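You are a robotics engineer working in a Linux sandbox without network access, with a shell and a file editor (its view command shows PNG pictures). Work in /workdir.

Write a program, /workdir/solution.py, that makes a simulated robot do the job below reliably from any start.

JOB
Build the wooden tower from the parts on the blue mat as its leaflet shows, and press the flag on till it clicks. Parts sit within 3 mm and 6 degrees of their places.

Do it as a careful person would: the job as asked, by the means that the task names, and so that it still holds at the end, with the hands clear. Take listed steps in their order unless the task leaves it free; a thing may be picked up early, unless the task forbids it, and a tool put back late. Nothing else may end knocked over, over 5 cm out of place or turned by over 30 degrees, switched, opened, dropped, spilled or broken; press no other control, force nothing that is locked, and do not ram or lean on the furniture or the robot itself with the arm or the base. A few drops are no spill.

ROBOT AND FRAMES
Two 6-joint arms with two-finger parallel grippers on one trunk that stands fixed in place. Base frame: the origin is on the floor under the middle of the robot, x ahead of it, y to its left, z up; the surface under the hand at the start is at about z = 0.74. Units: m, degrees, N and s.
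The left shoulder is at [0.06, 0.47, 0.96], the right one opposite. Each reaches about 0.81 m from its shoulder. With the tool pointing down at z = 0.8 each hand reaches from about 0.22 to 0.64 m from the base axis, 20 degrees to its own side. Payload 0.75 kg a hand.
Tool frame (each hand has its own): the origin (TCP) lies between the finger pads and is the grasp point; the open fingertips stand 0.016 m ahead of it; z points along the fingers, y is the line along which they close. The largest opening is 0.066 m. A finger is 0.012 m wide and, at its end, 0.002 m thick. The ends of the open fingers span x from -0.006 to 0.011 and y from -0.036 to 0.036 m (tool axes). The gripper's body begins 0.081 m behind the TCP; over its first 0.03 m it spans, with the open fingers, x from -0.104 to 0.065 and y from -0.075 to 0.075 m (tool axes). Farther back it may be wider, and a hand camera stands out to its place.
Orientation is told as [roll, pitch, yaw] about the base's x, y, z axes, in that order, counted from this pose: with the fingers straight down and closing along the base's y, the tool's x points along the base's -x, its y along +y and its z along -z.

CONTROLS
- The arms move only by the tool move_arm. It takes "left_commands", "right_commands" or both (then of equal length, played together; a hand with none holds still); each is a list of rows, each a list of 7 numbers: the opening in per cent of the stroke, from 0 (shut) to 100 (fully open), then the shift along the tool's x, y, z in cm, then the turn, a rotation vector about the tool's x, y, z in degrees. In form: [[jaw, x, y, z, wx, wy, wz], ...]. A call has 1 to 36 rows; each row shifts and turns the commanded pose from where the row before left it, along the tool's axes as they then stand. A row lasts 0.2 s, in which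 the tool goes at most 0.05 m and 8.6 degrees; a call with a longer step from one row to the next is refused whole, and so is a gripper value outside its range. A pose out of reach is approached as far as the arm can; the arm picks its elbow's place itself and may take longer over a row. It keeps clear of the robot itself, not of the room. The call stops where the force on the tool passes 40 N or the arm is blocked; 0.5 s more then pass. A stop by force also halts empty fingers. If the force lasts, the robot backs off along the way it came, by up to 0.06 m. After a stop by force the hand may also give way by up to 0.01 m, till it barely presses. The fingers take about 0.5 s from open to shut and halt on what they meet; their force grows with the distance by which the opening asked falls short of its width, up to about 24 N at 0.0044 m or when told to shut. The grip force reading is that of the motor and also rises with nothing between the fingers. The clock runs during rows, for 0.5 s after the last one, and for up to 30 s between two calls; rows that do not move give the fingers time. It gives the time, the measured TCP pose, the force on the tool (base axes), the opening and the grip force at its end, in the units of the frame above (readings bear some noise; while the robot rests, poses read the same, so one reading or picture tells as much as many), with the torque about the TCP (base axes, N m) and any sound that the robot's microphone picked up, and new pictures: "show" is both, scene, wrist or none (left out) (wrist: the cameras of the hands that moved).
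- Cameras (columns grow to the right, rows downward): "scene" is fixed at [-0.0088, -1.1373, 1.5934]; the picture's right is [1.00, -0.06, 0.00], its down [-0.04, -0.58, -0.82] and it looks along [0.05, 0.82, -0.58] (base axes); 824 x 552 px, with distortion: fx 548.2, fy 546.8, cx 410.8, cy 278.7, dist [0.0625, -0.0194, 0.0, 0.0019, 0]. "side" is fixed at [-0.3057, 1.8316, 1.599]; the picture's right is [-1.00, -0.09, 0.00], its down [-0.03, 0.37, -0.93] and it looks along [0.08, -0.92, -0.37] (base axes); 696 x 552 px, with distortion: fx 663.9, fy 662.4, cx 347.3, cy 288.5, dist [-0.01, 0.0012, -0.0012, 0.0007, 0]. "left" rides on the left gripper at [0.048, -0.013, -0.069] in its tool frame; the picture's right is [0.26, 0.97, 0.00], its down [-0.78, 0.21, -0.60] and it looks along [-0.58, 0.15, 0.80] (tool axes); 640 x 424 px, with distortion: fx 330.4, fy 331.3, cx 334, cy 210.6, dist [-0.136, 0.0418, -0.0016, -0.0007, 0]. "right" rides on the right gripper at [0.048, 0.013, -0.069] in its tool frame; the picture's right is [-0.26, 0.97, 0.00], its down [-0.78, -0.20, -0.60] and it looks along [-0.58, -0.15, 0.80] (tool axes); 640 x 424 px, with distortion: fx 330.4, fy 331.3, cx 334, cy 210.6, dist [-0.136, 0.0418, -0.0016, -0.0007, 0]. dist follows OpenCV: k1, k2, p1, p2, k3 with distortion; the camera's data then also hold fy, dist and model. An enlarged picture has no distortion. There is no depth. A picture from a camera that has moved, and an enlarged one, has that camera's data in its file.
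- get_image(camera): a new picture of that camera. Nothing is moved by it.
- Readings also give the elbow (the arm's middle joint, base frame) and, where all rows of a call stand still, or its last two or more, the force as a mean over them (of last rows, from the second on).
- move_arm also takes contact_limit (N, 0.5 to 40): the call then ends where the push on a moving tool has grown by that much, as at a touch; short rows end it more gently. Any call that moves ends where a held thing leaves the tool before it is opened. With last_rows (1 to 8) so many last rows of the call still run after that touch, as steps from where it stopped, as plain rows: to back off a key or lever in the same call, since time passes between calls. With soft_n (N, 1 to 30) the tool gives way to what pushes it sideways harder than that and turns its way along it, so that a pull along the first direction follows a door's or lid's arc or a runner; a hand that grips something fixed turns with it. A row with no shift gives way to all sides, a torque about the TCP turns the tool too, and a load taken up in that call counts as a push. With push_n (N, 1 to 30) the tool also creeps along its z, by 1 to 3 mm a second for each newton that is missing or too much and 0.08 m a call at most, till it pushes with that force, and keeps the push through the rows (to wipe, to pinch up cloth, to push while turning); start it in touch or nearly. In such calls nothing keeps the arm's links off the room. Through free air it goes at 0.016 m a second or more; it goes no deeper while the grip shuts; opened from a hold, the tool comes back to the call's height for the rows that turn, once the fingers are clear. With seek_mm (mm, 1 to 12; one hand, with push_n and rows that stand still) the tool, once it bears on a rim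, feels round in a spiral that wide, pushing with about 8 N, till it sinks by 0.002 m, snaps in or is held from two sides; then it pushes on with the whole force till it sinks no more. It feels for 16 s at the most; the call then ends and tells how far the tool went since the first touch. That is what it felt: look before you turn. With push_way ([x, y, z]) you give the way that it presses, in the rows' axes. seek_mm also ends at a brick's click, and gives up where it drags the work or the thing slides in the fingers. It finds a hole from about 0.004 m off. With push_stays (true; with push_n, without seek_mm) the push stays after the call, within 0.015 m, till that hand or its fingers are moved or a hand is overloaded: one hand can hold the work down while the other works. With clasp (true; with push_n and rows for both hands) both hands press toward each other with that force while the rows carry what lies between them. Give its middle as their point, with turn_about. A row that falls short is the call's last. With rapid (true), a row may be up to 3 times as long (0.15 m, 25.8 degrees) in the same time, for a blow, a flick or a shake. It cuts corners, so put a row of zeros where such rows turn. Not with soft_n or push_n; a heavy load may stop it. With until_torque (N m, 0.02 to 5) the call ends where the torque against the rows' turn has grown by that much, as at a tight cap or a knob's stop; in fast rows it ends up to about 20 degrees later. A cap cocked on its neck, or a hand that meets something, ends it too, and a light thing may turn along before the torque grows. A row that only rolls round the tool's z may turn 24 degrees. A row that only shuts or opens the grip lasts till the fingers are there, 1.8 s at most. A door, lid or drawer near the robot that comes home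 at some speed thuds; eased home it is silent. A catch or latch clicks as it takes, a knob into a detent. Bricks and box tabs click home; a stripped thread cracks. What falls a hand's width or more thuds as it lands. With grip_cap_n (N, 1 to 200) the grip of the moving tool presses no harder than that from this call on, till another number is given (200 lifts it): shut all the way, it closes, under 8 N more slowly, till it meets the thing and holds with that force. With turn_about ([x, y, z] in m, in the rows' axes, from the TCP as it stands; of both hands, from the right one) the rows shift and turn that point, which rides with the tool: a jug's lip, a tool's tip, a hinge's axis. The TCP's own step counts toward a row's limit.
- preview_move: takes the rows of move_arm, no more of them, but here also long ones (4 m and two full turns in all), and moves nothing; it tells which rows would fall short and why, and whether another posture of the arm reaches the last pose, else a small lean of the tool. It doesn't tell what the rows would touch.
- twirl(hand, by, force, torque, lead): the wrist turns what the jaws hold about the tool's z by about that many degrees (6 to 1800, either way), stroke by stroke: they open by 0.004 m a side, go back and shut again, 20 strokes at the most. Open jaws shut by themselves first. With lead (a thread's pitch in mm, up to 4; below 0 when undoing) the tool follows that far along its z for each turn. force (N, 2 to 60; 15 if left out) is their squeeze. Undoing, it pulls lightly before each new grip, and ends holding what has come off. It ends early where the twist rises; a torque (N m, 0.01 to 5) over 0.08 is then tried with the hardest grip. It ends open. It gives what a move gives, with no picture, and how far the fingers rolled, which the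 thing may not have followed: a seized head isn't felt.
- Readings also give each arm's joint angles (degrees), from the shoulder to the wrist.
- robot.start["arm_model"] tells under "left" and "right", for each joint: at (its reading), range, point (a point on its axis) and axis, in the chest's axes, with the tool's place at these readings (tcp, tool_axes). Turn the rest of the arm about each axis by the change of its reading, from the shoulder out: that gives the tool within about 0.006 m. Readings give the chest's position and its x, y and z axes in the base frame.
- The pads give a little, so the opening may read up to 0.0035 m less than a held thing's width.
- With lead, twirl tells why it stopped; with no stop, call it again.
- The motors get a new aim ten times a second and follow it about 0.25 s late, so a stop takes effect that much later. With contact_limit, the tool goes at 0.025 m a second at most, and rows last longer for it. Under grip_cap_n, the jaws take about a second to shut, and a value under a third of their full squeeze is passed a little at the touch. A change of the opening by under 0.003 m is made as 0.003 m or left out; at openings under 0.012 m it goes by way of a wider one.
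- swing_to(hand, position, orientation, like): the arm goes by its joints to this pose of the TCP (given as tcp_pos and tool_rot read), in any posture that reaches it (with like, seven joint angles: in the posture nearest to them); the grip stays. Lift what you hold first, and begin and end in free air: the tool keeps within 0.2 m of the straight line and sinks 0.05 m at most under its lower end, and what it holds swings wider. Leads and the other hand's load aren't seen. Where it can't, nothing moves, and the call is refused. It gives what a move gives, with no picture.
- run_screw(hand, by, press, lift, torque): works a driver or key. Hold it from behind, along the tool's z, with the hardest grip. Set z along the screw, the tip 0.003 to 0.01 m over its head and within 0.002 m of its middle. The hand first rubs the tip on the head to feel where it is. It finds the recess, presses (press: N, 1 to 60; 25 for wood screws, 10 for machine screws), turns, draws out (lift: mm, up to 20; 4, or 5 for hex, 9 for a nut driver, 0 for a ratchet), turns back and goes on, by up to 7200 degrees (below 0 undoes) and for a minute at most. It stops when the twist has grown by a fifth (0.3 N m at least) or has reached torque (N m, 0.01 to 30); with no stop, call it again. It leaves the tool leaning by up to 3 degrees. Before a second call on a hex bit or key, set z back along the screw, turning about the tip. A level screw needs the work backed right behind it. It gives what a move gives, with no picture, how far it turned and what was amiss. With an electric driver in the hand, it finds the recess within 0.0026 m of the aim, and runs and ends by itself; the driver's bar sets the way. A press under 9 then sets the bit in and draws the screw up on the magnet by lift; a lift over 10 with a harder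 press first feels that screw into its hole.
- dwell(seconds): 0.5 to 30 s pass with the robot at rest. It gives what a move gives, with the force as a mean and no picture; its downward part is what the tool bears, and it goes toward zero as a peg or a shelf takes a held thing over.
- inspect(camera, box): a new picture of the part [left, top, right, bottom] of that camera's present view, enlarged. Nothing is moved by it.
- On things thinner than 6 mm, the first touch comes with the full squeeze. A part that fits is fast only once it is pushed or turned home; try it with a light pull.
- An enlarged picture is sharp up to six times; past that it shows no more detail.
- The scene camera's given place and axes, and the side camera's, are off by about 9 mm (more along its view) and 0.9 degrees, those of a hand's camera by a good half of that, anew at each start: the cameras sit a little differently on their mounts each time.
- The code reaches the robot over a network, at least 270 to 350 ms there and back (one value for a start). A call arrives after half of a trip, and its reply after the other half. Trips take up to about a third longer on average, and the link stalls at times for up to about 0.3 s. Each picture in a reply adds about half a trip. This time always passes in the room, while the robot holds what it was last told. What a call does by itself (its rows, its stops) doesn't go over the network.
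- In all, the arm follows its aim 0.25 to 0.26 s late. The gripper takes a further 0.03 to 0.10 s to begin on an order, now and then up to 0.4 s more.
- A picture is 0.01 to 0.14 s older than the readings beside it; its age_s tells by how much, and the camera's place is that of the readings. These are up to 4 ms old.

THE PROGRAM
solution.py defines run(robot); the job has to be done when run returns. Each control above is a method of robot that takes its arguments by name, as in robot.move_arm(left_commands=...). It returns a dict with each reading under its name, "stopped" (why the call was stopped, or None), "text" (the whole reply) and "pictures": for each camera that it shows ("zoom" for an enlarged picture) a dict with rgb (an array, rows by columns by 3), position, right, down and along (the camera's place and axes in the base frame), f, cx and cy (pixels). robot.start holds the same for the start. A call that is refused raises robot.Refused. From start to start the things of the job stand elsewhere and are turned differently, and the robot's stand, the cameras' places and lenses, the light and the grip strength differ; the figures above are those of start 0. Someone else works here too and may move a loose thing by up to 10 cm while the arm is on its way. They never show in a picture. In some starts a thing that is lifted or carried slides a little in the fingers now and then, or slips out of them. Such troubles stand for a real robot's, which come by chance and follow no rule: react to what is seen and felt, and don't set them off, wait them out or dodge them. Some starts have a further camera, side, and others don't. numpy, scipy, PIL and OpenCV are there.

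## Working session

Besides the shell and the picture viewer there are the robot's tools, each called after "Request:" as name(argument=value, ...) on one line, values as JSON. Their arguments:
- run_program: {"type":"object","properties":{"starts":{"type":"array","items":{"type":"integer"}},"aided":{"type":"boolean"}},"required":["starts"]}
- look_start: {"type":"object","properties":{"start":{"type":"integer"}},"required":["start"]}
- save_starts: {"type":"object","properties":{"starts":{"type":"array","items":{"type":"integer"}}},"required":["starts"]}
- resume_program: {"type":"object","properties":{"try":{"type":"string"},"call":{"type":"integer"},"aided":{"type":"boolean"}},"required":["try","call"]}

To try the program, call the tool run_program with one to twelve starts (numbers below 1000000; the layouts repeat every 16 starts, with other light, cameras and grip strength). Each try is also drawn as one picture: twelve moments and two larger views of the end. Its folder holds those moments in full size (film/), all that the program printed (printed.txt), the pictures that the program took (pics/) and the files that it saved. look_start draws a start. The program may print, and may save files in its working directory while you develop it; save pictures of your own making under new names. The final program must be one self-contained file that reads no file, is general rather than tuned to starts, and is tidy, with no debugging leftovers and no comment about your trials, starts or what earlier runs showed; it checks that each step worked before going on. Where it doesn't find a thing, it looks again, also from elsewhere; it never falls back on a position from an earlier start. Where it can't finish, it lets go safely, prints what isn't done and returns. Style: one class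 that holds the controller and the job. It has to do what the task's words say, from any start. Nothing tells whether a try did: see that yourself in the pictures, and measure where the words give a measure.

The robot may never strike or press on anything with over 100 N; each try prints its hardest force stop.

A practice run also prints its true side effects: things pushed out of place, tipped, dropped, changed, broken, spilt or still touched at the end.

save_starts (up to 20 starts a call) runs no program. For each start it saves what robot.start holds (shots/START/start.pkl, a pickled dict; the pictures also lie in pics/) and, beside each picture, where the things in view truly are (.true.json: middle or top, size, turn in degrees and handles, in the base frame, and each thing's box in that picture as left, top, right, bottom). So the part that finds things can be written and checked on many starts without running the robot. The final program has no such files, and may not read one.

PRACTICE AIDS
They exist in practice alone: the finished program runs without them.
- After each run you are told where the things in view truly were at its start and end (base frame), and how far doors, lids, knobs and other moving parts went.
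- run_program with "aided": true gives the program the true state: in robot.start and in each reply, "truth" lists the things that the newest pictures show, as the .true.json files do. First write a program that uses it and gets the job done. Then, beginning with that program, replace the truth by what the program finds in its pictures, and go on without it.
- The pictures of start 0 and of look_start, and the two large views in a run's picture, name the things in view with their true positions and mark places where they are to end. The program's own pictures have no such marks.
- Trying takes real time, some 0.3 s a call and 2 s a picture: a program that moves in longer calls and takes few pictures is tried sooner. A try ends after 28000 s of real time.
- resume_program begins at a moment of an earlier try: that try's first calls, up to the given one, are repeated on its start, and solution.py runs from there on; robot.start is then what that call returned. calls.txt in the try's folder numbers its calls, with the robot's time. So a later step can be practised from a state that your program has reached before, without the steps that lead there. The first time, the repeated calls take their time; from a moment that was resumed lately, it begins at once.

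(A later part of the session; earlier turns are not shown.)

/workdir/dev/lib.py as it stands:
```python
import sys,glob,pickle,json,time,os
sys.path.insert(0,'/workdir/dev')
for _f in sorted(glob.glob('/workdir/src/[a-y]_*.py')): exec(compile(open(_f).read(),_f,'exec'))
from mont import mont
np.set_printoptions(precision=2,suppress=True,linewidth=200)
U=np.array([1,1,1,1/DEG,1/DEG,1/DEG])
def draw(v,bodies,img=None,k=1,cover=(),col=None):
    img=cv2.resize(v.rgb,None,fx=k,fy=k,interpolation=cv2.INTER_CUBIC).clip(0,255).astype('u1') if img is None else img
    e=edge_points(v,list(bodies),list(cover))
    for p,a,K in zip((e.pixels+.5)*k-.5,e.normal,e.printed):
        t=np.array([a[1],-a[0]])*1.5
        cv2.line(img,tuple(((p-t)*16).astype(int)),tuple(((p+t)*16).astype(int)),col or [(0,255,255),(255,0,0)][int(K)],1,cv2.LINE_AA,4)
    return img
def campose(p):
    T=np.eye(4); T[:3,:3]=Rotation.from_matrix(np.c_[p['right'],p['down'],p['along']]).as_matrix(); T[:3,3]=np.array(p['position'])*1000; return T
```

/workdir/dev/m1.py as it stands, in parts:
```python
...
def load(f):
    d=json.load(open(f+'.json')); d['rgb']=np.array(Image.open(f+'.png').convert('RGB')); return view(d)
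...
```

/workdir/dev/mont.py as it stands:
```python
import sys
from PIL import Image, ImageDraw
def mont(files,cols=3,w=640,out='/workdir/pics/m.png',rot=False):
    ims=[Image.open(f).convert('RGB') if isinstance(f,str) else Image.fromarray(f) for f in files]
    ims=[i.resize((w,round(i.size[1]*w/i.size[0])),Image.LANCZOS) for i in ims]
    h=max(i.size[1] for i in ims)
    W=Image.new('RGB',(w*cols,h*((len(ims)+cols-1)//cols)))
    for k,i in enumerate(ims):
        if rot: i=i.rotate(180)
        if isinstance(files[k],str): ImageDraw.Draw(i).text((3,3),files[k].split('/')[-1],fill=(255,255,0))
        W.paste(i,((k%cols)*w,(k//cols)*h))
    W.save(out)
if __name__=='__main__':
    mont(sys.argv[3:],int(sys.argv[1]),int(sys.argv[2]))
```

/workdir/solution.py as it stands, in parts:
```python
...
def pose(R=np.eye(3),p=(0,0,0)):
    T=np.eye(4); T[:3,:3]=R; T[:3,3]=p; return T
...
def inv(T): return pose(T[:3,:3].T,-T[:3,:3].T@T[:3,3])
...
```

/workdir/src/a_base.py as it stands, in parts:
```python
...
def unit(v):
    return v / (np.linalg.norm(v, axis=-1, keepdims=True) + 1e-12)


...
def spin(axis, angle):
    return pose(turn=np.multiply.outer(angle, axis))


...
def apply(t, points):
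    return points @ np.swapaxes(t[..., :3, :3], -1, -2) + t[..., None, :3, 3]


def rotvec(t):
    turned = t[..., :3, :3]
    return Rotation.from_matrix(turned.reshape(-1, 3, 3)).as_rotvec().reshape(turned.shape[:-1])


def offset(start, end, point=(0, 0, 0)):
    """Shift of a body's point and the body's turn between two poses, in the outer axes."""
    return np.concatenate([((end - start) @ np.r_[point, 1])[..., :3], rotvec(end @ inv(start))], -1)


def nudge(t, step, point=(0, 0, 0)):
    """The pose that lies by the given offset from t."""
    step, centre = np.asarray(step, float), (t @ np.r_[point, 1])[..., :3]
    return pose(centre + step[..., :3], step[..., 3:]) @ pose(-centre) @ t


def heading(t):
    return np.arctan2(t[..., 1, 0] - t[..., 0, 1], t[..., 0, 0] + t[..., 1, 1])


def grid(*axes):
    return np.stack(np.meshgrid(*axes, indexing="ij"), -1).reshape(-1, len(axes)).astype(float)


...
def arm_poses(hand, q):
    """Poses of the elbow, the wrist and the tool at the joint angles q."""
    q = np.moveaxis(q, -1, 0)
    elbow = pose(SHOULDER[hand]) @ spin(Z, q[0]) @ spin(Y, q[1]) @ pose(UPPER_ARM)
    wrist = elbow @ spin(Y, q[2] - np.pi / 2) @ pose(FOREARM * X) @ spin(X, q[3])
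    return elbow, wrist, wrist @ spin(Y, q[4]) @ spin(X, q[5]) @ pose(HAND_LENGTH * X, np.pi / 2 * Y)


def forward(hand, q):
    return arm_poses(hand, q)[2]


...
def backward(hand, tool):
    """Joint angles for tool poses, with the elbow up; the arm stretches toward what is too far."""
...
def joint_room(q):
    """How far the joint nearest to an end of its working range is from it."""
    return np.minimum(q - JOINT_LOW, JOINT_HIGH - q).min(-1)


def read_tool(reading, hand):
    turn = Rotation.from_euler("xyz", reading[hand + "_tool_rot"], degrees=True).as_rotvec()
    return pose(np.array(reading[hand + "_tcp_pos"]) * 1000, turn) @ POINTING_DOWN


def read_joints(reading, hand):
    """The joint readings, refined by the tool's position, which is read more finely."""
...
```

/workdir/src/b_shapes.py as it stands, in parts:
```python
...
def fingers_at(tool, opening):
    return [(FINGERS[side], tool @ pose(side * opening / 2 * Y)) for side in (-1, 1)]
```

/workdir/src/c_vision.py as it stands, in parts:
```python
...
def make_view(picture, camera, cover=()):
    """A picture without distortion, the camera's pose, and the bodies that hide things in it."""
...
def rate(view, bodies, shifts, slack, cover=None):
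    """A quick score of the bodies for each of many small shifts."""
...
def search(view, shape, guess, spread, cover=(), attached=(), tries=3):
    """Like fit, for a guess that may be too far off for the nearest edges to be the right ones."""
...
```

```bash
cd /workdir; cat > src/e_ctrl.py <<'E'
# ---------------------------------------------------------------- the controller and the job

TABLE = 740.0
FULL_OPENING = 66.1
FRICTION = np.array([0.3, 0.62, 0.3, 0.15, 0.15, 0.2]) * DEG
PARKED = np.array([0, -12, 100, 0, 92, 0]) * DEG


def sag(hand, q):
    """By how much the joints must be aimed beyond q to bear the arm's weight there."""
    elbow, wrist, tool = (frame[..., :3, 3] for frame in arm_poses(hand, q))
    outward = np.stack([np.cos(q[..., 0]), np.sin(q[..., 0]), 0 * q[..., 0]], -1)
    upper, fore, reach = (((b - a) * outward).sum(-1) for a, b in ((SHOULDER[hand], elbow), (elbow, wrist), (wrist, tool)))
    zero = 0 * upper
    return -DEG * np.stack([zero, (upper + fore + reach / 3) / 370, (fore + reach / 3) / 800, zero, reach / 300, zero], -1)


class TowerBuilder:
    def __init__(self, robot):
        self.robot = robot
        self.table = TABLE
        self.arms = {hand: Record(hand=hand, error=np.zeros(6), bias=np.zeros(6), friction=FRICTION.copy(),
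                                  aim=None, jaw=FULL_OPENING, held=None) for hand in HANDS}
        self.note(robot.start)

    # ------------------------------------------------------------ moving

    def note(self, reading):
        for hand, arm in self.arms.items():
            arm.q, arm.opening = read_joints(reading, hand), reading[hand + "_width"] * 1000
        self.reading = reading
        return reading

    def tool(self, arm):
        """Where the tool truly is."""
        return forward(arm.hand, arm.q + arm.error)

    def joints(self, arm, tool):
        """The readings at which the tool truly has this pose."""
        return backward(arm.hand, tool) - arm.error

    def anchor(self, arm):
        """Makes the commanded pose, from which all rows count, a known one."""
        arm.aim = arm.q + sag(arm.hand, arm.q) + arm.bias
        aim = forward(arm.hand, arm.aim)
        turn = Rotation.from_rotvec(rotvec(aim @ POINTING_DOWN)).as_euler("xyz", degrees=True)
        self.note(self.robot.swing_to(hand=arm.hand, position=(aim[:3, 3] / 1000).tolist(), orientation=turn.tolist()))

    def send(self, arm, aims, **options):
        """Leads the commanded pose through these joint angles, a row for each or as many as it takes."""
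        path = [arm.aim]
        for aim in aims:
            step = offset(*forward(arm.hand, np.array([path[-1], aim])))
            count = max(np.linalg.norm(step[:3]) / 45, np.linalg.norm(step[3:]) / (8 * DEG), 1)
            path += list(np.linspace(path[-1], aim, int(np.ceil(count)) + 1)[1:])
        poses = forward(arm.hand, np.array(path))
        steps = inv(poses[:-1]) @ poses[1:]
        rows = np.c_[np.full(len(steps), 100 * arm.jaw / FULL_OPENING).clip(0, 100), steps[:, :3, 3] / 10, rotvec(steps) / DEG]
        for part in np.array_split(rows, -(-len(rows) // 36)):
            if self.note(self.robot.move_arm(**{arm.hand + "_commands": part.tolist()}, **options))["stopped"]:
                arm.aim = arm.q + sag(arm.hand, arm.q) + arm.bias
                return False
        arm.aim = path[-1]
        return True

    def follow(self, arm, path, learn=True, **options):
        """Moves through these readings, aiming beyond them by the sag and the friction of each joint."""
        path = np.r_[[arm.q], path]
        way = np.sign(np.diff(path, axis=0)) * (np.ptp(path, axis=0) > 0.03 * DEG)
        aims = path + sag(arm.hand, path) + arm.bias + arm.friction * np.r_[0.8 * way[:1], way]
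        if not self.send(arm, np.r_[aims, aims[-1:]], **options):
            return False
        if learn:
            short = (path[-1] - arm.q).clip(-0.6 * DEG, 0.6 * DEG) * abs(way[-1])
            arm.bias += 0.5 * short
            arm.friction = (arm.friction + 0.1 * short * way[-1]).clip(0.4 * FRICTION, 2 * FRICTION)
        return True

    def travel(self, arm, tool):
        goal = self.joints(arm, tool)
        step = offset(self.tool(arm), tool)
        count = 2 + int(max(np.linalg.norm(step[:3]) / 32, abs(goal - arm.q).max() / (6 * DEG)))
        share = np.arange(1, count + 1) / count
        return self.follow(arm, arm.q + np.outer(share - 0.1 * np.sin(2 * np.pi * share), goal - arm.q))

    def stroke(self, arm, tool, pace=12.0, **options):
        """Moves the tool along a straight line, by pace in each row."""
        start = self.tool(arm)
        step = offset(start, tool)
        count = int(np.ceil(max(np.linalg.norm(step[:3]) / pace, np.linalg.norm(step[3:]) / (6 * DEG), 1)))
        poses = nudge(start, np.outer(np.arange(1, count + 1) / count, step))
        return self.follow(arm, self.joints(arm, poses), **options)

    def grip(self, arm, opening, **options):
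        arm.jaw = opening
        return self.send(arm, [arm.aim] * 2, **options)

    def park(self, arm):
        self.travel(arm, forward(arm.hand, PARKED))

    # ------------------------------------------------------------ looking

    def view(self, arm, picture, q=None):
        tool = forward(arm.hand, (arm.q if q is None else q) + arm.error)
        return make_view(picture, tool @ arm.mount, fingers_at(tool, arm.opening))

    def snapshot(self, arm):
        return self.robot.get_image(camera=arm.hand)["pictures"][arm.hand]

    def find_mount(self, arm, pictures):
        """Finds where the camera sits on the hand, from the fingers in its pictures."""
        given, camera = self.robot.start["pictures"][arm.hand], np.eye(4)
        camera[:3] = np.c_[given["right"], given["down"], given["along"], np.array(given["position"]) * 1000]
        mount = inv(read_tool(self.robot.start, arm.hand)) @ pose(camera[:3, 3], rotvec(camera))
        view = make_view({**given, "rgb": np.mean([picture["rgb"] for picture in pictures], 0, "f4")}, mount)
        (far, far_at), (near, near_at) = fingers_at(np.eye(4), arm.opening)
        spread, attached = [5, 3.5, 5] + [0.4 * DEG] * 3, [(far, inv(near_at) @ far_at)]
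        found = search(view, near, near_at, spread, attached=attached, tries=6)
        found = fit(view, near, near_at, spread, start=found.pose, attached=attached)
        arm.mount = near_at @ inv(found.pose) @ mount
        return found.score

    def viewpoints(self, arm, target, distances):
        """Tool poses in reach from which the camera has the target above the fingertips."""
        yaw, tilt, side, distance = grid(np.arange(-90, 91, 15) * DEG, np.arange(0, 46, 5) * DEG,
                                         np.arange(-30, 31, 10) * DEG, distances).T
        turned = spin(Z, yaw) @ spin(Y, -tilt) @ spin(X, side) @ POINTING_DOWN
        seen = arm.mount[:3, 3] + np.outer(distance, arm.mount[:3, :3] @ unit(np.array([0, -0.27, 1])))
        tools = pose(target) @ turned @ pose(-seen)
        return tools[(joint_room(self.joints(arm, tools)) > 4 * DEG) & (tools[:, 2, 3] > self.table + 130)]

E
cat > dev/hook.py <<'E'

import pickle, time
class Recorder:
    def __init__(s,robot): s.r=robot; s.start=robot.start; s.Refused=robot.Refused; s.log=[('start',{},s.slim(robot.start))]; s.t0=time.time()
    def slim(s,r):
        r=dict(r); r['pictures']={k:{**p,'rgb':cv2.imencode('.png',np.ascontiguousarray(p['rgb']))[1]} for k,p in (r.get('pictures') or {}).items()}; return r
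    def __getattr__(s,name):
        def call(**kw):
            r=getattr(s.r,name)(**kw); s.log.append((name,kw,s.slim(r))); return r
        return call
    def save(s): pickle.dump(s.log,open('log.pkl','wb')); print('real time %.0f s, %d calls'%(time.time()-s.t0,len(s.log)))
MOVES=[]
_follow=TowerBuilder.follow
def follow_(s,arm,path,*a,**k):
    q0=arm.q; ok=_follow(s,arm,path,*a,**k); MOVES.append((arm.hand,q0,np.array(path),arm.aim.copy(),arm.q.copy(),ok,len(s.robot.log) if hasattr(s.robot,'log') else 0)); return ok
TowerBuilder.follow=follow_
np.set_printoptions(precision=2,suppress=True,linewidth=200)
U=np.array([1,1,1,1/DEG,1/DEG,1/DEG])
def run(robot):
    rec=Recorder(robot)
    try: main(rec)
    finally: rec.save(); pickle.dump(MOVES,open('moves.pkl','wb'))
E
cat > dev/mk.sh <<'E'
#!/bin/bash
# usage: mk.sh [exp.py]  (no argument: the final program)
cd /workdir
if [ -z "$1" ]; then cat src/[a-z]_*.py > solution.py; else cat src/[a-y]_*.py dev/hook.py "$@" > solution.py; fi
python3 -c "import ast;ast.parse(open('solution.py').read())" && wc -l solution.py
E
chmod +x dev/mk.sh
cat > dev/x_survey.py <<'E'
def main(robot):
    b=TowerBuilder(robot); shots=[]
    for h,arm in b.arms.items():
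        print(h,b.find_mount(arm,[robot.start['pictures'][h]])); b.anchor(arm)
    b.park(b.arms['right'])
    base=[t for t in robot.start['truth'] if 'base' in t['name']]
    print(base)
    for h,arm in b.arms.items():
        sg=1 if h=='left' else -1
        for x,y in ((330,110),(330,350),(480,350),(640,350),(640,110),(480,110)):
            T=b.viewpoints(arm,[x,sg*y,TABLE],[270,300]); eye=(T@arm.mount)[:,:3,3]
            cost=np.linalg.norm(rotvec(T@spin(Y,5*DEG).T.T@POINTING_DOWN),axis=1)+eye[:,2]/3000
            b.travel(arm,T[cost.argmin()]); b.snapshot(arm)
        c=np.array(base[0]['middle'])*1000 if base else np.array([540,-40,747.])
        T=b.viewpoints(arm,c,[230,300]); T=T[(T[:,2,2]<-.75)&(T[:,0,3]<600)]; Q=b.joints(arm,T); used=[arm.q]
        for k in range(4):
            d=np.min([np.linalg.norm((Q-u)*[1,1,1,1,1,.5],axis=1) for u in used],0); i=d.argmax(); used.append(Q[i])
            b.travel(arm,T[i]); b.snapshot(arm)
        b.park(arm)
E
dev/mk.sh dev/x_survey.py; python3 -c "
import json;print(json.dumps(json.load(open('/workdir/shots/0/pics/000_scene.true.json')))[:900])"
```

```text
646 solution.py
{"time_s": 0.0, "things": [{"name": "tower base", "centre": [0.533, -0.097, 0.747], "size": [0.15, 0.15, 0.014], "yaw": -84.0, "tilt": 0, "foot_top_z": [0.74, 0.754], "box": [558, 292, 643, 339]}, {"name": "large tower leg", "centre": [0.558, 0.03, 0.773], "size": [0.042, 0.042, 0.066], "yaw": -66.0, "tilt": 0, "foot_top_z": [0.74, 0.806], "box": [584, 265, 604, 292]}, {"name": "large tower leg", "centre": [0.601, 0.135, 0.773], "size": [0.042, 0.042, 0.066], "yaw": -17.0, "tilt": 0, "foot_top_z": [0.74, 0.806], "box": [590, 247, 603, 268]}, {"name": "large tower leg", "centre": [0.487, 0.033, 0.773], "size": [0.042, 0.042, 0.066], "yaw": -90.0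, "tilt": 0, "foot_top_z": [0.74, 0.806], "box": [559, 264, 576, 292]}, {"name": "large tower leg", "centre": [0.518, 0.142, 0.773], "size": [0.042, 0.042, 0.066], "yaw": 158.0, "tilt": 0, "foot_top_z": [0.74, 0.806], "box": [556, 243, 577, 267]}, 
```

```bash
cd /workdir; sed -i "s/base\[0\]\['middle'\]/base[0]['centre']/; s/T@spin(Y,5\*DEG).T.T@POINTING_DOWN/T@POINTING_DOWN/" dev/x_survey.py; dev/mk.sh dev/x_survey.py
```

```text
646 solution.py
```

Request:
run_program(starts=[0], aided=true)

```text
start 0: the program ran to its end; ended at 111 s after 45 calls; force stops 0; side effects: none; picture: runs/010_start0/film.png
truly, at the start (base frame, m): tower base middle [0.533, -0.097, 0.747], turned -84.0 degrees; large tower leg middle [0.558, 0.03, 0.773], turned -66.0 degrees; large tower leg middle [0.601, 0.135, 0.773], turned -17.0 degrees; large tower leg middle [0.487, 0.033, 0.773], turned -90.0 degrees; large tower leg middle [0.518, 0.142, 0.773], turned 158.0 degrees; tower arch middle [0.374, -0.262, 0.762], turned 128.0 degrees; tower arch middle [0.307, 0.128, 0.762], turned -170.0 degrees; tower arch middle [0.458, 0.114, 0.762], turned -74.0 degrees; tower arch middle [0.282, 0.233, 0.762], turned 124.0 degrees; large tower deck middle [0.568, -0.262, 0.746], turned -88.0 degrees; small tower leg middle [0.299, 0.076, 0.766], turned -161.0 degrees; small tower leg middle [0.339, -0.179, 0.766], turned -114.0 degrees; small tower leg middle [0.4, 0.149, 0.766], turned 164.0 degrees; small tower leg middle [0.375, -0.037, 0.766], turned -93.0 degrees; small tower deck middle [0.36, -0.345, 0.746], turned 147.0 degrees; wide tower shaft middle [0.531, -0.361, 0.765], turned 96.0 degrees
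truly, at the end (base frame, m): tower base middle [0.533, -0.097, 0.747], turned -84.0 degrees; large tower leg middle [0.558, 0.03, 0.773], turned -66.0 degrees; large tower leg middle [0.601, 0.135, 0.773], turned -17.0 degrees; large tower leg middle [0.487, 0.033, 0.773], turned -90.0 degrees; large tower leg middle [0.518, 0.142, 0.773], turned 158.0 degrees; tower arch middle [0.374, -0.262, 0.762], turned 128.0 degrees; tower arch middle [0.307, 0.128, 0.762], turned -170.0 degrees; tower arch middle [0.458, 0.114, 0.762], turned -74.0 degrees; tower arch middle [0.282, 0.233, 0.762], turned 124.0 degrees; large tower deck middle [0.568, -0.262, 0.746], turned -88.0 degrees; small tower leg middle [0.299, 0.076, 0.766], turned -161.0 degrees; small tower leg middle [0.339, -0.179, 0.766], turned -114.0 degrees; small tower leg middle [0.4, 0.149, 0.766], turned 164.0 degrees; small tower leg middle [0.375, -0.037, 0.766], turned -93.0 degrees; small tower deck middle [0.36, -0.345, 0.746], turned 147.0 degrees; wide tower shaft middle [0.531, -0.361, 0.765], turned 96.0 degrees
left 0.8183665008024943
right 0.8330759015965724
[{'name': 'tower base', 'centre': [0.533, -0.097, 0.747], 'size': [0.15, 0.15, 0.014], 'yaw': -84.0, 'tilt': 0, 'foot_top_z': [0.74, 0.754]}]
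real time 73 s, 46 calls
```

```bash
cd /workdir; python3 dev/mont.py 5 380 $(ls runs/010_start0/pics/*.png | grep -v 000_)
```

```text
(no output)
```

View /workdir/pics/m.png

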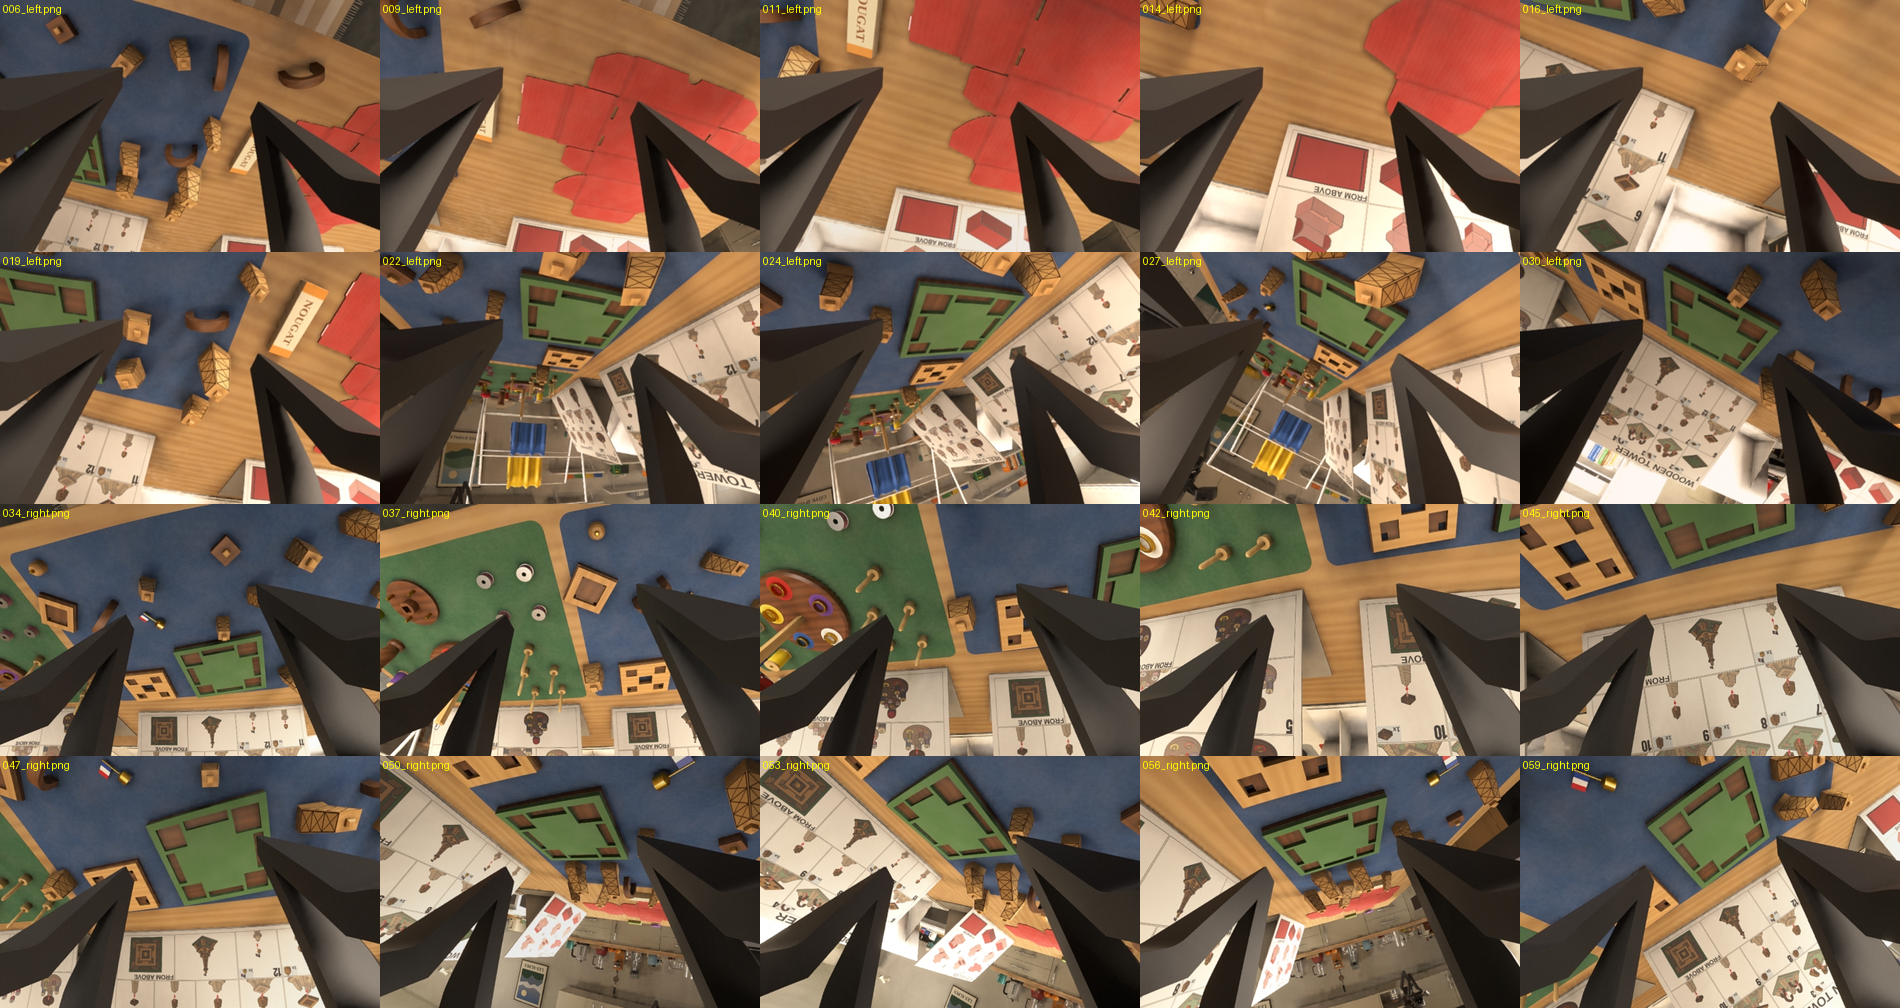

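```bash
cd /workdir; cat >> dev/lib.py <<'E'
def load(run):
    d=run if os.path.isdir(str(run)) else sorted(glob.glob('/workdir/runs/%03d_*'%run))[0]
    L=pickle.load(open(d+'/log.pkl','rb'))
    for n,kw,r in L:
        for p in r['pictures'].values(): p['rgb']=cv2.imdecode(p['rgb'],1)
    return L
class Dummy:
    class Refused(Exception): pass
    def __init__(s,L): s.start=L[0][2]
def shots(L):
    out=[]; last=None
    for i,(n,kw,r) in enumerate(L):
        if 'left_tcp_pos' in r: last=r
        if n in('get_image','inspect') and kw['camera'] in HANDS:
            h=kw['camera']; out.append(Record(i=i,hand=h,q=read_joints(last,h),opening=last[h+'_width']*1000,pic=list(r['pictures'].values())[0],r=last))
    return out
E
cat > dev/t2.py <<'E'
from lib import *
L=load(10); b=TowerBuilder(Dummy(L)); S=shots(L)
print([k for k in L[5][2]], L[5][0])
for h,a in b.arms.items(): print(b.find_mount(a,[s.pic for s in S if s.hand==h]), offset(np.eye(4),a.mount)*U)
B=pose([533,-97,740],[0,0,-84*DEG]); obs=[]; ims=[]
for s in S:
    a=b.arms[s.hand]; v=b.view(a,s.pic,s.q); t=time.time()
    f=search(v,SHAPES['base'],B,[12,12,8,.03,.03,.04])
    if f.seen>100:
        f=fit(v,SHAPES['base'],f.pose,[12,12,8,.03,.03,.04])
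        print(s.i,s.hand,s.q/DEG,round(f.score,2),f.seen,offset(B,f.pose)*U,np.sqrt(np.diag(np.linalg.inv(f.information)))*U,round(time.time()-t,1))
        if f.score>.55: obs.append((s,inv(v.camera)@f.pose,f.information)); ims.append(draw(v,[(SHAPES['base'],f.pose)],cover=v.cover))
pickle.dump((obs,{h:a.mount for h,a in b.arms.items()}),open('/tmp/obs.pkl','wb'))
mont(ims,4,480)
M=pickle.load(open('/workdir/runs/010_start0/moves.pkl','rb'))
for h,q0,path,aim,q,ok,i in M: print(h,q/DEG,np.sign(path[-1]-q0),(aim-q)/DEG,(path[-1]-q)/DEG,offset(forward(h,path[-1]),forward(h,q))*U)
E
python3 dev/t2.py
```

```text
['stopped', 'text', 'taken', 'truth', 'pictures'] get_image
0.838776386180467 [ 47.22  -8.21 -69.07 -31.27 -24.01  71.99]
0.8303390885908316 [ 50.85  16.26 -68.53 -25.98 -33.29 100.43]
5 left [-59.61  18.93  90.79  -0.06  69.86 -59.29] 0.68 293 [16.02 -4.4  -6.87  1.25 -2.9  -0.75] [4.55 1.63 3.33 0.88 0.73 0.42] 0.3
15 left [-45.5   38.15  59.46   0.04  82.64 -45.4 ] 0.76 257 [ 5.36  1.97 -6.59  1.17 -1.97 -0.55] [0.41 0.67 1.14 0.72 0.51 0.24] 0.3
17 left [-37.12  32.91  84.67 -34.82  36.78  73.1 ] 0.74 679 [-5.26  1.28 -7.3   1.58 -0.63 -1.43] [0.15 0.45 0.31 0.11 0.17 0.15] 0.4
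19 left [-55.72  27.76  95.14  30.99  23.34   2.39] 0.75 780 [-1.93 -5.23 -0.64  0.79 -1.31 -1.48] [0.31 0.39 0.34 0.12 0.15 0.13] 0.4
21 left [-27.47  58.25  37.64 -39.31  79.22  59.83] 0.74 649 [ -2.44   4.4  -12.05   2.04  -0.6   -0.64] [0.13 0.44 0.31 0.12 0.17 0.16] 0.4
23 left [-71.27  47.88  58.56  38.72  54.52 -97.61] 0.76 666 [ 1.56 -5.56  6.63  0.61 -1.73 -1.01] [0.42 0.12 0.26 0.16 0.12 0.17] 0.4
26 right [58.49 17.88 92.67 -0.02 69.36 58.2 ] 0.79 689 [-13.07 -10.62  -7.65   2.06   2.95  -4.18] [0.62 0.14 0.54 0.24 0.16 0.18] 0.4
30 right [ 18.72  12.01 101.63   0.1   66.7   18.69] 0.77 147 [14.11  5.14 10.59  5.03  1.34 -4.16] [2.07 1.57 2.42 1.24 1.52 0.97] 0.2
34 right [32.69 46.95 46.1   3.34 72.91 31.25] 0.77 213 [-5.17  9.32  6.8   2.91  2.57 -3.33] [0.27 0.33 1.39 0.67 1.05 0.27] 0.2
36 right [44.59 37.25 60.76 -0.07 82.36 44.66] 0.77 634 [-8.17  2.26 -1.49  2.41  2.42 -3.64] [0.19 0.11 0.36 0.29 0.19 0.11] 0.4
38 right [  18.51   12.94  121.61   62.7    26.28 -118.19] 0.76 775 [14.72 -5.96  9.01  3.19  1.55 -5.01] [0.29 0.48 0.31 0.12 0.13 0.14] 0.4
40 right [ 47.67   8.14 125.78 -55.26  19.01  27.93] 0.77 762 [  3.59 -10.86  -2.59   3.22   1.9   -4.85] [0.43 0.23 0.34 0.15 0.13 0.12] 0.4
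42 right [  7.47  45.38  64.78  40.79  79.94 -97.55] 0.79 655 [12.08  4.75 15.41  2.81  1.5  -3.93] [0.13 0.47 0.24 0.11 0.15 0.17] 0.4
44 right [ 34.79  11.16 108.98  22.62  32.9   30.63] 0.81 676 [-0.45 -1.82  2.7   2.98  2.41 -4.41] [0.26 0.13 0.36 0.23 0.16 0.11] 0.4
right [  0.3  -12.26  99.93   0.1   92.34   0.4 ] [-1. -1.  1.  1.  1. -1.] [-0.6  -1.16 -0.    0.05 -0.19 -0.6 ] [-0.3   0.26  0.07 -0.1  -0.34 -0.4 ] [-1.48  1.9   1.71  0.1   0.01 -0.1 ]
left [-59.61  18.93  90.79  -0.06  69.86 -59.29] [-1.  1.  1. -1. -1. -1.] [-0.36 -0.28 -0.22 -0.09  0.15 -0.58] [-0.06  0.29 -0.17  0.06  0.3  -0.38] [ 0.37 -0.18  1.36 -0.39 -0.16 -0.3 ]
left [-31.94 -12.19 130.41   0.18  61.42 -32.11] [ 1. -1.  1.  1. -1.  1.] [ 0.29 -0.84  0.01 -0.01 -0.12  0.24] [ 0.01  0.37  0.14 -0.18 -0.15  0.19] [ 0.74  0.14  2.34 -0.06 -0.39  0.09]
left [-20.37  12.27 101.57   0.13  67.03 -20.51] [ 1.  1. -1. -1.  1.  1.] [ 0.28 -0.51 -0.65 -0.31 -0.29  0.31] [ 0.   -0.38  0.01 -0.13 -0.5   0.14] [-1.68  1.05 -2.55  0.41  0.77  0.09]
left [-14.59  42.68  50.62  -0.09  86.61 -14.65] [ 1.  1. -1. -1.  1.  1.] [ 0.34 -0.29 -1.39 -0.17  0.23  0.36] [ 0.06  0.48 -0.71  0.09  0.32  0.11] [-1.43 -0.5   0.88 -0.11 -0.06  0.06]
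left [-33.75  47.31  45.49  -3.08  73.4  -32.23] [-1.  1. -1. -1. -1. -1.] [-0.29 -0.75 -0.71 -0.09 -0.45 -0.37] [ 0.02 -0.19  0.35  0.12 -0.16 -0.12] [ 0.12 -0.83 -0.08 -0.08  0.05 -0.14]
left [-45.5   38.15  59.46   0.04  82.64 -45.4 ] [-1. -1.  1.  1.  1. -1.] [-0.31 -1.95 -0.34  0.06  0.14 -0.43] [-0.02 -0.2  -0.16 -0.04  0.1  -0.11] [-0.12  0.53 -2.63  0.21  0.15 -0.1 ]
left [-37.12  32.91  84.67 -34.82  36.78  73.1 ] [ 1. -1.  1. -1. -1.  1.] [ 0.32 -1.94 -0.04 -0.45 -0.36  0.58] [-0.   -0.12  0.24 -0.3   0.15  0.36] [ 1.55 -0.22  0.15  0.03 -0.18  0.23]
left [-55.72  27.76  95.14  30.99  23.34   2.39] [-1. -1.  1.  1. -1. -1.] [-0.31 -1.78 -0.05  0.31 -0.37 -0.38] [-0.01  0.03  0.08  0.36  0.11 -0.14] [-0.09 -0.84  0.8  -0.29  0.11  0.04]
left [-27.47  58.25  37.64 -39.31  79.22  59.83] [ 1.  1. -1. -1.  1.  1.] [ 0.18 -0.58 -0.84 -0.7  -0.28  0.54] [-0.14  0.25 -0.06 -0.51 -0.41  0.15] [ 0.27  2.85  1.11  0.52 -0.02 -0.06]
left [-71.27  47.88  58.56  38.72  54.52 -97.61] [-1. -1.  1.  1. -1. -1.] [-0.3  -2.07 -0.29  0.32 -0.15 -0.22] [ 0.07 -0.13 -0.16  0.35  0.29  0.05] [-1.77 -0.63 -2.8  -0.1   0.4  -0.11]
left [ -0.14 -12.15  99.6   -0.02  92.29   0.08] [ 1. -1.  1. -1.  1.  1.] [ 0.4  -1.11  0.19 -0.34 -0.2   0.42] [ 0.14  0.15  0.4   0.02 -0.29 -0.08] [-0.   -0.77  2.92 -0.02 -0.27 -0.22]
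right [58.49 17.88 92.67 -0.02 69.36 58.2 ] [ 1.  1. -1. -1. -1.  1.] [ 0.32 -0.28 -0.99 -0.03  0.01  0.47] [ 0.14  0.16 -0.37  0.02  0.3   0.43] [ 0.56 -1.3  -0.6   0.06 -0.07  0.3 ]
right [ 29.9  -12.44 130.75  -0.12  61.48  29.93] [-1. -1.  1.  1. -1. -1.] [-0.59 -0.89 -0.07  0.07 -0.17 -0.47] [-0.17  0.21  0.07  0.12 -0.07 -0.2 ] [ 0.06  0.51  1.24  0.01 -0.23  0.02]
right [ 18.72  12.01 101.63   0.1   66.7   18.69] [-1.  1. -1.  1.  1. -1.] [-0.35 -0.31 -0.96 -0.01 -0.01 -0.18] [ 0.18 -0.14 -0.14 -0.1  -0.05  0.21] [-0.73 -1.18 -1.69 -0.02  0.35 -0.01]
right [13.4  43.21 49.5   0.04 87.12 13.26] [-1.  1. -1. -1.  1. -1.] [-0.34 -0.39 -1.24 -0.27  0.22 -0.04] [ 0.08  0.28 -0.31 -0.04  0.21  0.23] [-0.11 -0.7   1.01  0.08 -0.15  0.14]
right [32.69 46.95 46.1   3.34 72.91 31.25] [ 1.  1. -1.  1. -1.  1.] [ 0.33 -1.09 -0.04 -0.11 -0.52  0.4 ] [ 0.03 -0.52  1.1  -0.12 -0.28  0.  ] [ 2.19  1.51  0.92  0.26 -0.19 -0.02]
right [44.59 37.25 60.76 -0.07 82.36 44.66] [ 1. -1.  1. -1.  1.  1.] [ 0.25 -2.21  0.23 -0.23 -0.3   0.25] [-0.07 -0.36  0.31  0.07 -0.32 -0.14] [-0.33  0.25 -1.69 -0.31  0.21 -0.06]
right [  18.51   12.94  121.61   62.7    26.28 -118.19] [-1. -1.  1.  1. -1. -1.] [-0.38 -1.44  0.09  0.97 -0.32 -1.1 ] [ 0.01  0.22 -0.08  1.    0.39 -0.92] [ 0.27 -1.85  0.22 -0.49 -0.11 -0.26]
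right [ 47.67   8.14 125.78 -55.26  19.01  27.93] [ 1. -1.  1. -1. -1.  1.] [ 0.43 -1.29 -0.15 -1.48 -0.13  1.78] [ 0.15  0.19 -0.26 -1.46  0.39  1.71] [-1.76 -0.69 -0.87 -0.02  0.46  0.41]
right [  7.47  45.38  64.78  40.79  79.94 -97.55] [-1.  1. -1.  1.  1. -1.] [-0.42 -0.39 -0.87  0.64  0.07 -0.45] [-0.1   0.36 -0.13  0.55 -0.17 -0.15] [-1.19 -0.61  1.63 -0.49 -0.07  0.28]
right [ 34.79  11.16 108.98  22.62  32.9   30.63] [ 1. -1.  1. -1. -1.  1.] [ 0.37 -1.52 -0.01 -0.12 -0.63  0.65] [ 0.04 -0.16  0.13  0.04 -0.28  0.28] [-0.1  -0.17 -0.87 -0.22  0.12  0.31]
right [ -0.1  -12.29 100.37   0.22  91.75  -0.14] [-1. -1. -1. -1.  1. -1.] [-0.27 -0.87 -1.17 -0.35  0.23 -0.14] [ 0.1   0.29 -0.37 -0.22  0.25  0.14] [-0.94  0.26 -0.47  0.22 -0.16  0.05]
```

```bash
cd /workdir; cat > dev/t3.py <<'E'
from lib import *
obs,mount=pickle.load(open('/tmp/obs.pkl','rb')); obs=[o for o in obs if o[0].i not in(5,30,34)]
M=pickle.load(open('/workdir/runs/010_start0/moves.pkl','rb'))
way={i:np.sign(p[-1]-q0) for h,q0,p,aim,q,ok,i in M}
c=SHAPES['base'].centre
for mode in('q','qX','qg','qXg','qb','qXgb'):
    def res(x,raw=False):
        out=[]; B=pose([533+x[0],-97+x[1],740+x[2]],[0,0,-84*DEG+x[3]/100])
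        for s,T,I in obs:
            k=HANDS.index(s.hand); p=x[4+12*k:16+12*k]; g=x[28:34]; bl=x[34:40]
            dq=p[:6]*DEG+('g' in mode)*g*sag(s.hand,s.q)+('b' in mode)*bl*way[s.i]*DEG*.1
            W=forward(s.hand,s.q+dq)@pose(p[6:9]*('X' in mode),p[9:]*DEG*.3*('X' in mode))@mount[s.hand]@T
            e=offset(B,W,c); C=np.linalg.inv(I)+np.diag(np.array([.7]*3+[.2*DEG]*3)**2)
            out.append(e*U if raw else np.linalg.solve(np.linalg.cholesky(C),e))
        if raw: return np.array(out)
        return np.r_[np.ravel(out),x[:4]/[50,50,10,50],x[4:10]/2,x[10:16]/1,x[16:22]/2,x[22:28],x[28:]/1]
    r=least_squares(res,np.zeros(40)); x=r.x; print(mode,round(2*r.cost,1),res(x,True).std(0),'\n  base',x[:4],'L',x[4:16],'\n  R',x[16:28],'g',x[28:34],'b',x[34:])
    if mode in('q',): print(res(x,True))
E
python3 dev/t3.py
```

```text
q 37.7 [0.81 0.66 0.89 0.19 0.3  0.08] 
  base [-1.73 -2.32  0.09 -0.39] L [ 0.46 -0.28  0.13 -2.05  0.02  0.37 -0.    0.   -0.   -0.    0.    0.  ] 
  R [ 0.93 -0.03  0.25 -3.17  0.03 -2.06  0.    0.    0.    0.    0.    0.  ] g [0. 0. 0. 0. 0. 0.] b [0. 0. 0. 0. 0. 0.]
[[ 1.57 -1.71 -2.06 -0.36 -0.62  0.04]
 [-0.53  0.88  0.38  0.1   0.14 -0.11]
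 [ 0.67 -0.03 -0.52 -0.11 -0.11  0.03]
 [-0.12  0.45  0.66  0.09 -0.02 -0.05]
 [-0.86 -0.22  0.15  0.06  0.01 -0.04]
 [-1.43  0.24  1.44  0.25  0.58  0.15]
 [ 0.55  0.14  0.75 -0.01  0.42  0.01]
 [-0.01  0.2  -0.43  0.31 -0.03  0.  ]
 [ 0.73  0.61 -0.72  0.34 -0.12  0.12]
 [-0.12 -0.32 -0.48  0.22  0.09 -0.07]
 [-0.55 -0.5   0.33  0.04  0.15  0.12]]
qX 35.2 [0.76 0.55 0.85 0.2  0.3  0.09] 
  base [-1.31 -2.43 -0.34 -0.47] L [ 0.46 -0.29  0.16 -2.04 -0.03  0.41 -0.15  0.46  0.54  0.14  0.02  0.03] 
  R [ 0.9  -0.07  0.29 -3.17 -0.01 -2.01 -0.16  0.07  0.62  0.14  0.1  -0.15] g [0. 0. 0. 0. 0. 0.] b [0. 0. 0. 0. 0. 0.]
qg 37.0 [0.77 0.62 0.88 0.2  0.3  0.09] 
  base [-2.09 -2.33  0.42 -0.37] L [ 0.44 -0.43  0.21 -2.05  0.04  0.35  0.   -0.    0.   -0.    0.   -0.  ] 
  R [ 0.95 -0.18  0.33 -3.16  0.04 -2.07  0.    0.   -0.    0.    0.   -0.  ] g [-0.   -0.05  0.01  0.    0.13  0.  ] b [0. 0. 0. 0. 0. 0.]
qXg 35.2 [0.76 0.55 0.84 0.2  0.3  0.09] 
  base [-1.38 -2.45 -0.29 -0.47] L [ 0.46 -0.34  0.22 -2.04 -0.03  0.41 -0.16  0.45  0.53  0.14  0.03  0.03] 
  R [ 0.9  -0.11  0.35 -3.17 -0.01 -2.01 -0.15  0.06  0.6   0.15  0.1  -0.15] g [-0.   -0.03  0.13  0.    0.01  0.  ] b [0. 0. 0. 0. 0. 0.]
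qb 36.7 [0.72 0.62 0.88 0.2  0.29 0.08] 
  base [-1.99 -2.26  0.25 -0.4 ] L [ 0.45 -0.32  0.19 -2.07 -0.    0.39 -0.   -0.   -0.   -0.    0.   -0.  ] 
  R [ 0.95 -0.06  0.28 -3.16  0.03 -2.05  0.   -0.    0.   -0.    0.   -0.  ] g [-0.  0. -0.  0. -0.  0.] b [-0.04  0.3   0.25  0.08  0.27  0.08]
qXgb 34.6 [0.69 0.55 0.85 0.2  0.3  0.08] 
  base [-1.52 -2.37 -0.32 -0.5 ] L [ 0.46 -0.28  0.22 -2.06 -0.04  0.43 -0.18  0.44  0.44  0.14 -0.02  0.03] 
  R [ 0.92 -0.06  0.33 -3.16 -0.02 -1.99 -0.16  0.11  0.63  0.2   0.09 -0.15] g [-0.    0.01  0.1  -0.   -0.05 -0.  ] b [-0.02  0.27  0.25 -0.06  0.24  0.04]
```

```bash
cd /workdir; cat > dev/t4.py <<'E'
from lib import *
D=pickle.load(open('/workdir/dev/armdata.pkl','rb'))
seen=set()
for d in D:
    W=d[5]@d[6]; print(d[0],d[1],d[2],d[3],W[:3,3]*1000,rotvec(W)/DEG) if d[2] not in seen else 0; seen.add(d[2])
E
python3 dev/t4.py
```

```text
0 base 0 right [524.29 -96.92 740.11] [  0.65   4.43 -87.73]
3 deckL 1 right [ 560.37 -261.08  738.25] [  1.65   3.6  -92.36]
6 wide 2 right [ 524.79 -359.94  740.86] [ 3.17 -2.16 91.14]
9 deckS 3 right [ 351.2  -344.34  738.81] [  2.91  -3.39 142.19]
11 arch 4 right [ 366.63 -263.02  739.16] [  2.83  -1.66 123.29]
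17 legS 6 right [ 332.12 -184.78  741.63] [ 3.09  0.8  60.9 ]
23 narrow 8 right [431.13 -97.06 742.13] [ 4.   -0.19 76.28]
25 cabin 9 right [305.86 -77.41 739.96] [ 3.1   2.48 32.71]
28 legL 10 left [490.27  33.81 738.25] [ 0.12 -2.74 89.62]
31 legL 11 left [507.83 145.29 739.24] [  2.    -0.11 -23.19]
34 mid 12 left [325.75  21.49 735.78] [ 0.52 -2.25 59.54]
37 legS 13 left [393.66 152.92 739.45] [  1.63  -0.5  -17.58]
40 arch 14 left [304.95 134.05 736.58] [   1.86    1.69 -171.73]
```

```bash
cd /workdir; cat > dev/x_common.py <<'E'
def setup0(robot,first=True):
    b=TowerBuilder(robot)
    for h,arm in b.arms.items():
        b.find_mount(arm,[robot.start['pictures'][h]]); b.anchor(arm)
    b.arms['left'].error=np.array([0.46,-0.28,0.13,-2.05,0.02,0.37])*DEG; b.arms['right'].error=np.array([0.93,-0.03,0.25,-3.17,0.03,-2.06])*DEG
    return b
def zoom(b,arm,bodies,pad=25):
    p=b.robot.start['pictures'][arm.hand]; cam=b.tool(arm)@arm.mount
    P=apply(inv(cam),np.concatenate([apply(t,s.corners) for s,t in bodies])); n=P[:,:2]/P[:,2:]; r2=(n*n).sum(1,keepdims=True)
    px=n*(1-.136*r2+.042*r2*r2)*p['f']+[p['cx'],p['cy']]; lo,hi=px.min(0)-pad,px.max(0)+pad
    half=np.array([1.51,1])*np.clip(max((hi-lo)/[1.51,1])/2,36,211); c=np.clip((lo+hi)/2,half,[640,424]-half)
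    return b.view(arm,b.robot.inspect(camera=arm.hand,box=np.r_[c-half,c+half].round().astype(int).tolist())['pictures']['zoom'])
def graspat(point,k,roll=0,tilt=0):
    return pose(point)@spin(Z,k*np.pi/2)@spin(X,roll*DEG)@spin(Y,-tilt*DEG)@POINTING_DOWN@pose([-3.5,0,-13])
def anyyaw(v,shape,T,reach=20):
    sh=np.c_[grid(np.arange(-reach,reach+1,1.5),np.arange(-reach,reach+1,1.5)),np.zeros(len(np.arange(-reach,reach+1,1.5))**2)]; c=[]
    for a in np.arange(0,360,10)*DEG:
        t=nudge(T,[0,0,0,0,0,a],shape.centre); s=rate(v,[(shape,t)],sh,5); c.append((s.max(),pose(sh[s.argmax()])@t))
    c.sort(key=lambda e:-e[0])
    return max((fit(v,shape,t,[5,5,2,.01,.01,.1],(4,3,2,1.5,1,1)) for s,t in c[:6]),key=lambda f:f.score)
E
cat > dev/x_under.py <<'E'
def main(robot):
    b=setup0(robot); out=[]
    jobs=[('right','wide shaft',(531,-361),96,(0,0,30),28),('right','small leg',(339,-179),66,(5,5,32),17),('right','narrow shaft',(437,-96),80,(0,0,24),18),
          ('right','cabin',(317,-72),36,(0,0,6),26),('right','dome',(284,-345),0,(0,0,6),19),('right','small deck',(360,-345),147,(0,0,5),58),('right','large deck',(568,-262),-88,(0,-31.5,5),37),
          ('right','arch',(374,-262),128,(0,0,37),12),('left','large leg',(487,33),90,(8.7,8.7,42),25),('left','middle shaft',(328,17),61,(0,0,27),22)]
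    for arm in b.arms.values(): b.park(arm)
    for h,name,xy,yaw,pt,w in jobs:
        arm=b.arms[h]; other=b.arms[HANDS[1-HANDS.index(h)]]; sh=SHAPES[name]; T=pose([*xy,740],[0,0,yaw*DEG])
        if 'leg' in name and 'large' in name or name=='small leg': T=T@pose(-sh.centre*[1,1,0])
        V=b.viewpoints(arm,T[:3,3],[200,230]); b.travel(arm,V[np.linalg.norm(rotvec(V@POINTING_DOWN)*[1,1,.2],axis=1).argmin()])
        v=b.view(arm,b.snapshot(arm)); f=anyyaw(v,sh,T,25); print(name,'found',round(f.score,2),f.pose[:3,3],heading(f.pose)/DEG); T=pose([*f.pose[:2,3],740],[0,0,heading(f.pose)])
        if f.score<.5: continue
        roll={'large leg':18,'small leg':15}.get(name,0)
        G=[graspat(pt,k,[-roll,roll,roll,-roll][k]) for k in range(4)]
        if name=='arch': G=G[::2]
        if name=='large deck': G=[spin(Z,j*np.pi/2)@g for j in range(4) for g in G[::2]]
        room=[min(joint_room(b.joints(arm,T@g)),.2)-.05*abs(b.joints(arm,T@g)[5]) for g in G]; g=G[int(np.argmax(room))]
        arm.jaw=min(w+16,FULL_OPENING); b.travel(arm,pose(90*Z)@T@g); b.stroke(arm,T@g@pose(-35*Z),20)
        v=zoom(b,arm,[(sh,T)]); f=search(v,sh,T,[2,2,1.5,.007,.007,.03]); print('  close',round(f.score,2),offset(T,f.pose)*U); T=f.pose
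        b.stroke(arm,T@g); print('  at',offset(T@g,b.tool(arm))*U); t0=b.tool(arm); b.grip(arm,0); print('  width',arm.opening,b.reading[h+'_grip_force'])
        down=b.tool(arm); b.stroke(arm,pose(90*Z)@down,20); H=inv(t0)@T
        v=zoom(b,arm,[(sh,b.tool(arm)@H)]); f=search(v,sh,b.tool(arm)@H,[2,2,2,.04,.04,.04]); H2=inv(b.tool(arm))@f.pose; print('  in hand',round(f.score,2),offset(H,H2,pt)*U,arm.opening); H=H2
        sg=1 if h=='right' else -1
        show=pose([360,-sg*40,930])@spin(X,sg*80*DEG)@POINTING_DOWN; b.travel(arm,show); P=b.tool(arm)@H
        for el,az in((20,0),(35,50)):
            cam=[]
            for yw in np.arange(-180,181,10)*DEG:
                for tl in np.arange(20,71,10)*DEG:
                    t=spin(Z,yw)@spin(Y,-tl)@POINTING_DOWN; d=other.mount[:3,:3]@unit(np.array([0,-.27,1])); t=pose(P[:3,3])@t@pose(-other.mount[:3,3]-d*(190 if 'deck' in name else 160))
                    want=-np.array([-np.sin(az*DEG)*np.cos(el*DEG),sg*np.cos(az*DEG)*np.cos(el*DEG),np.sin(el*DEG)])
                    if joint_room(b.joints(other,t))>0: cam.append((want@t[:3,:3]@d,t))
            b.travel(other,max(cam,key=lambda e:e[0])[1]); v=zoom(b,other,[(sh,P)],12); out.append((name,v.camera,P,len(robot.log)-1))
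        b.park(other)
        b.travel(arm,pose(90*Z)@down); b.stroke(arm,pose(20*Z)@down,20)
        v=zoom(b,arm,[(sh,b.tool(arm)@H)]); f=search(v,sh,b.tool(arm)@H,[2,2,2,.04,.04,.04]); H2=inv(b.tool(arm))@f.pose; print('  back',round(f.score,2),offset(H,H2,pt)*U,arm.opening)
        b.stroke(arm,down,6); b.grip(arm,min(w+16,FULL_OPENING)); b.stroke(arm,b.tool(arm)@pose(-50*Z),15); arm.jaw=FULL_OPENING; b.stroke(arm,pose(70*Z)@b.tool(arm),30)
        if name=='arch': b.park(arm)
    pickle.dump(out,open('out.pkl','wb'))
E
dev/mk.sh dev/x_common.py dev/x_under.py
```

```text
685 solution.py
```

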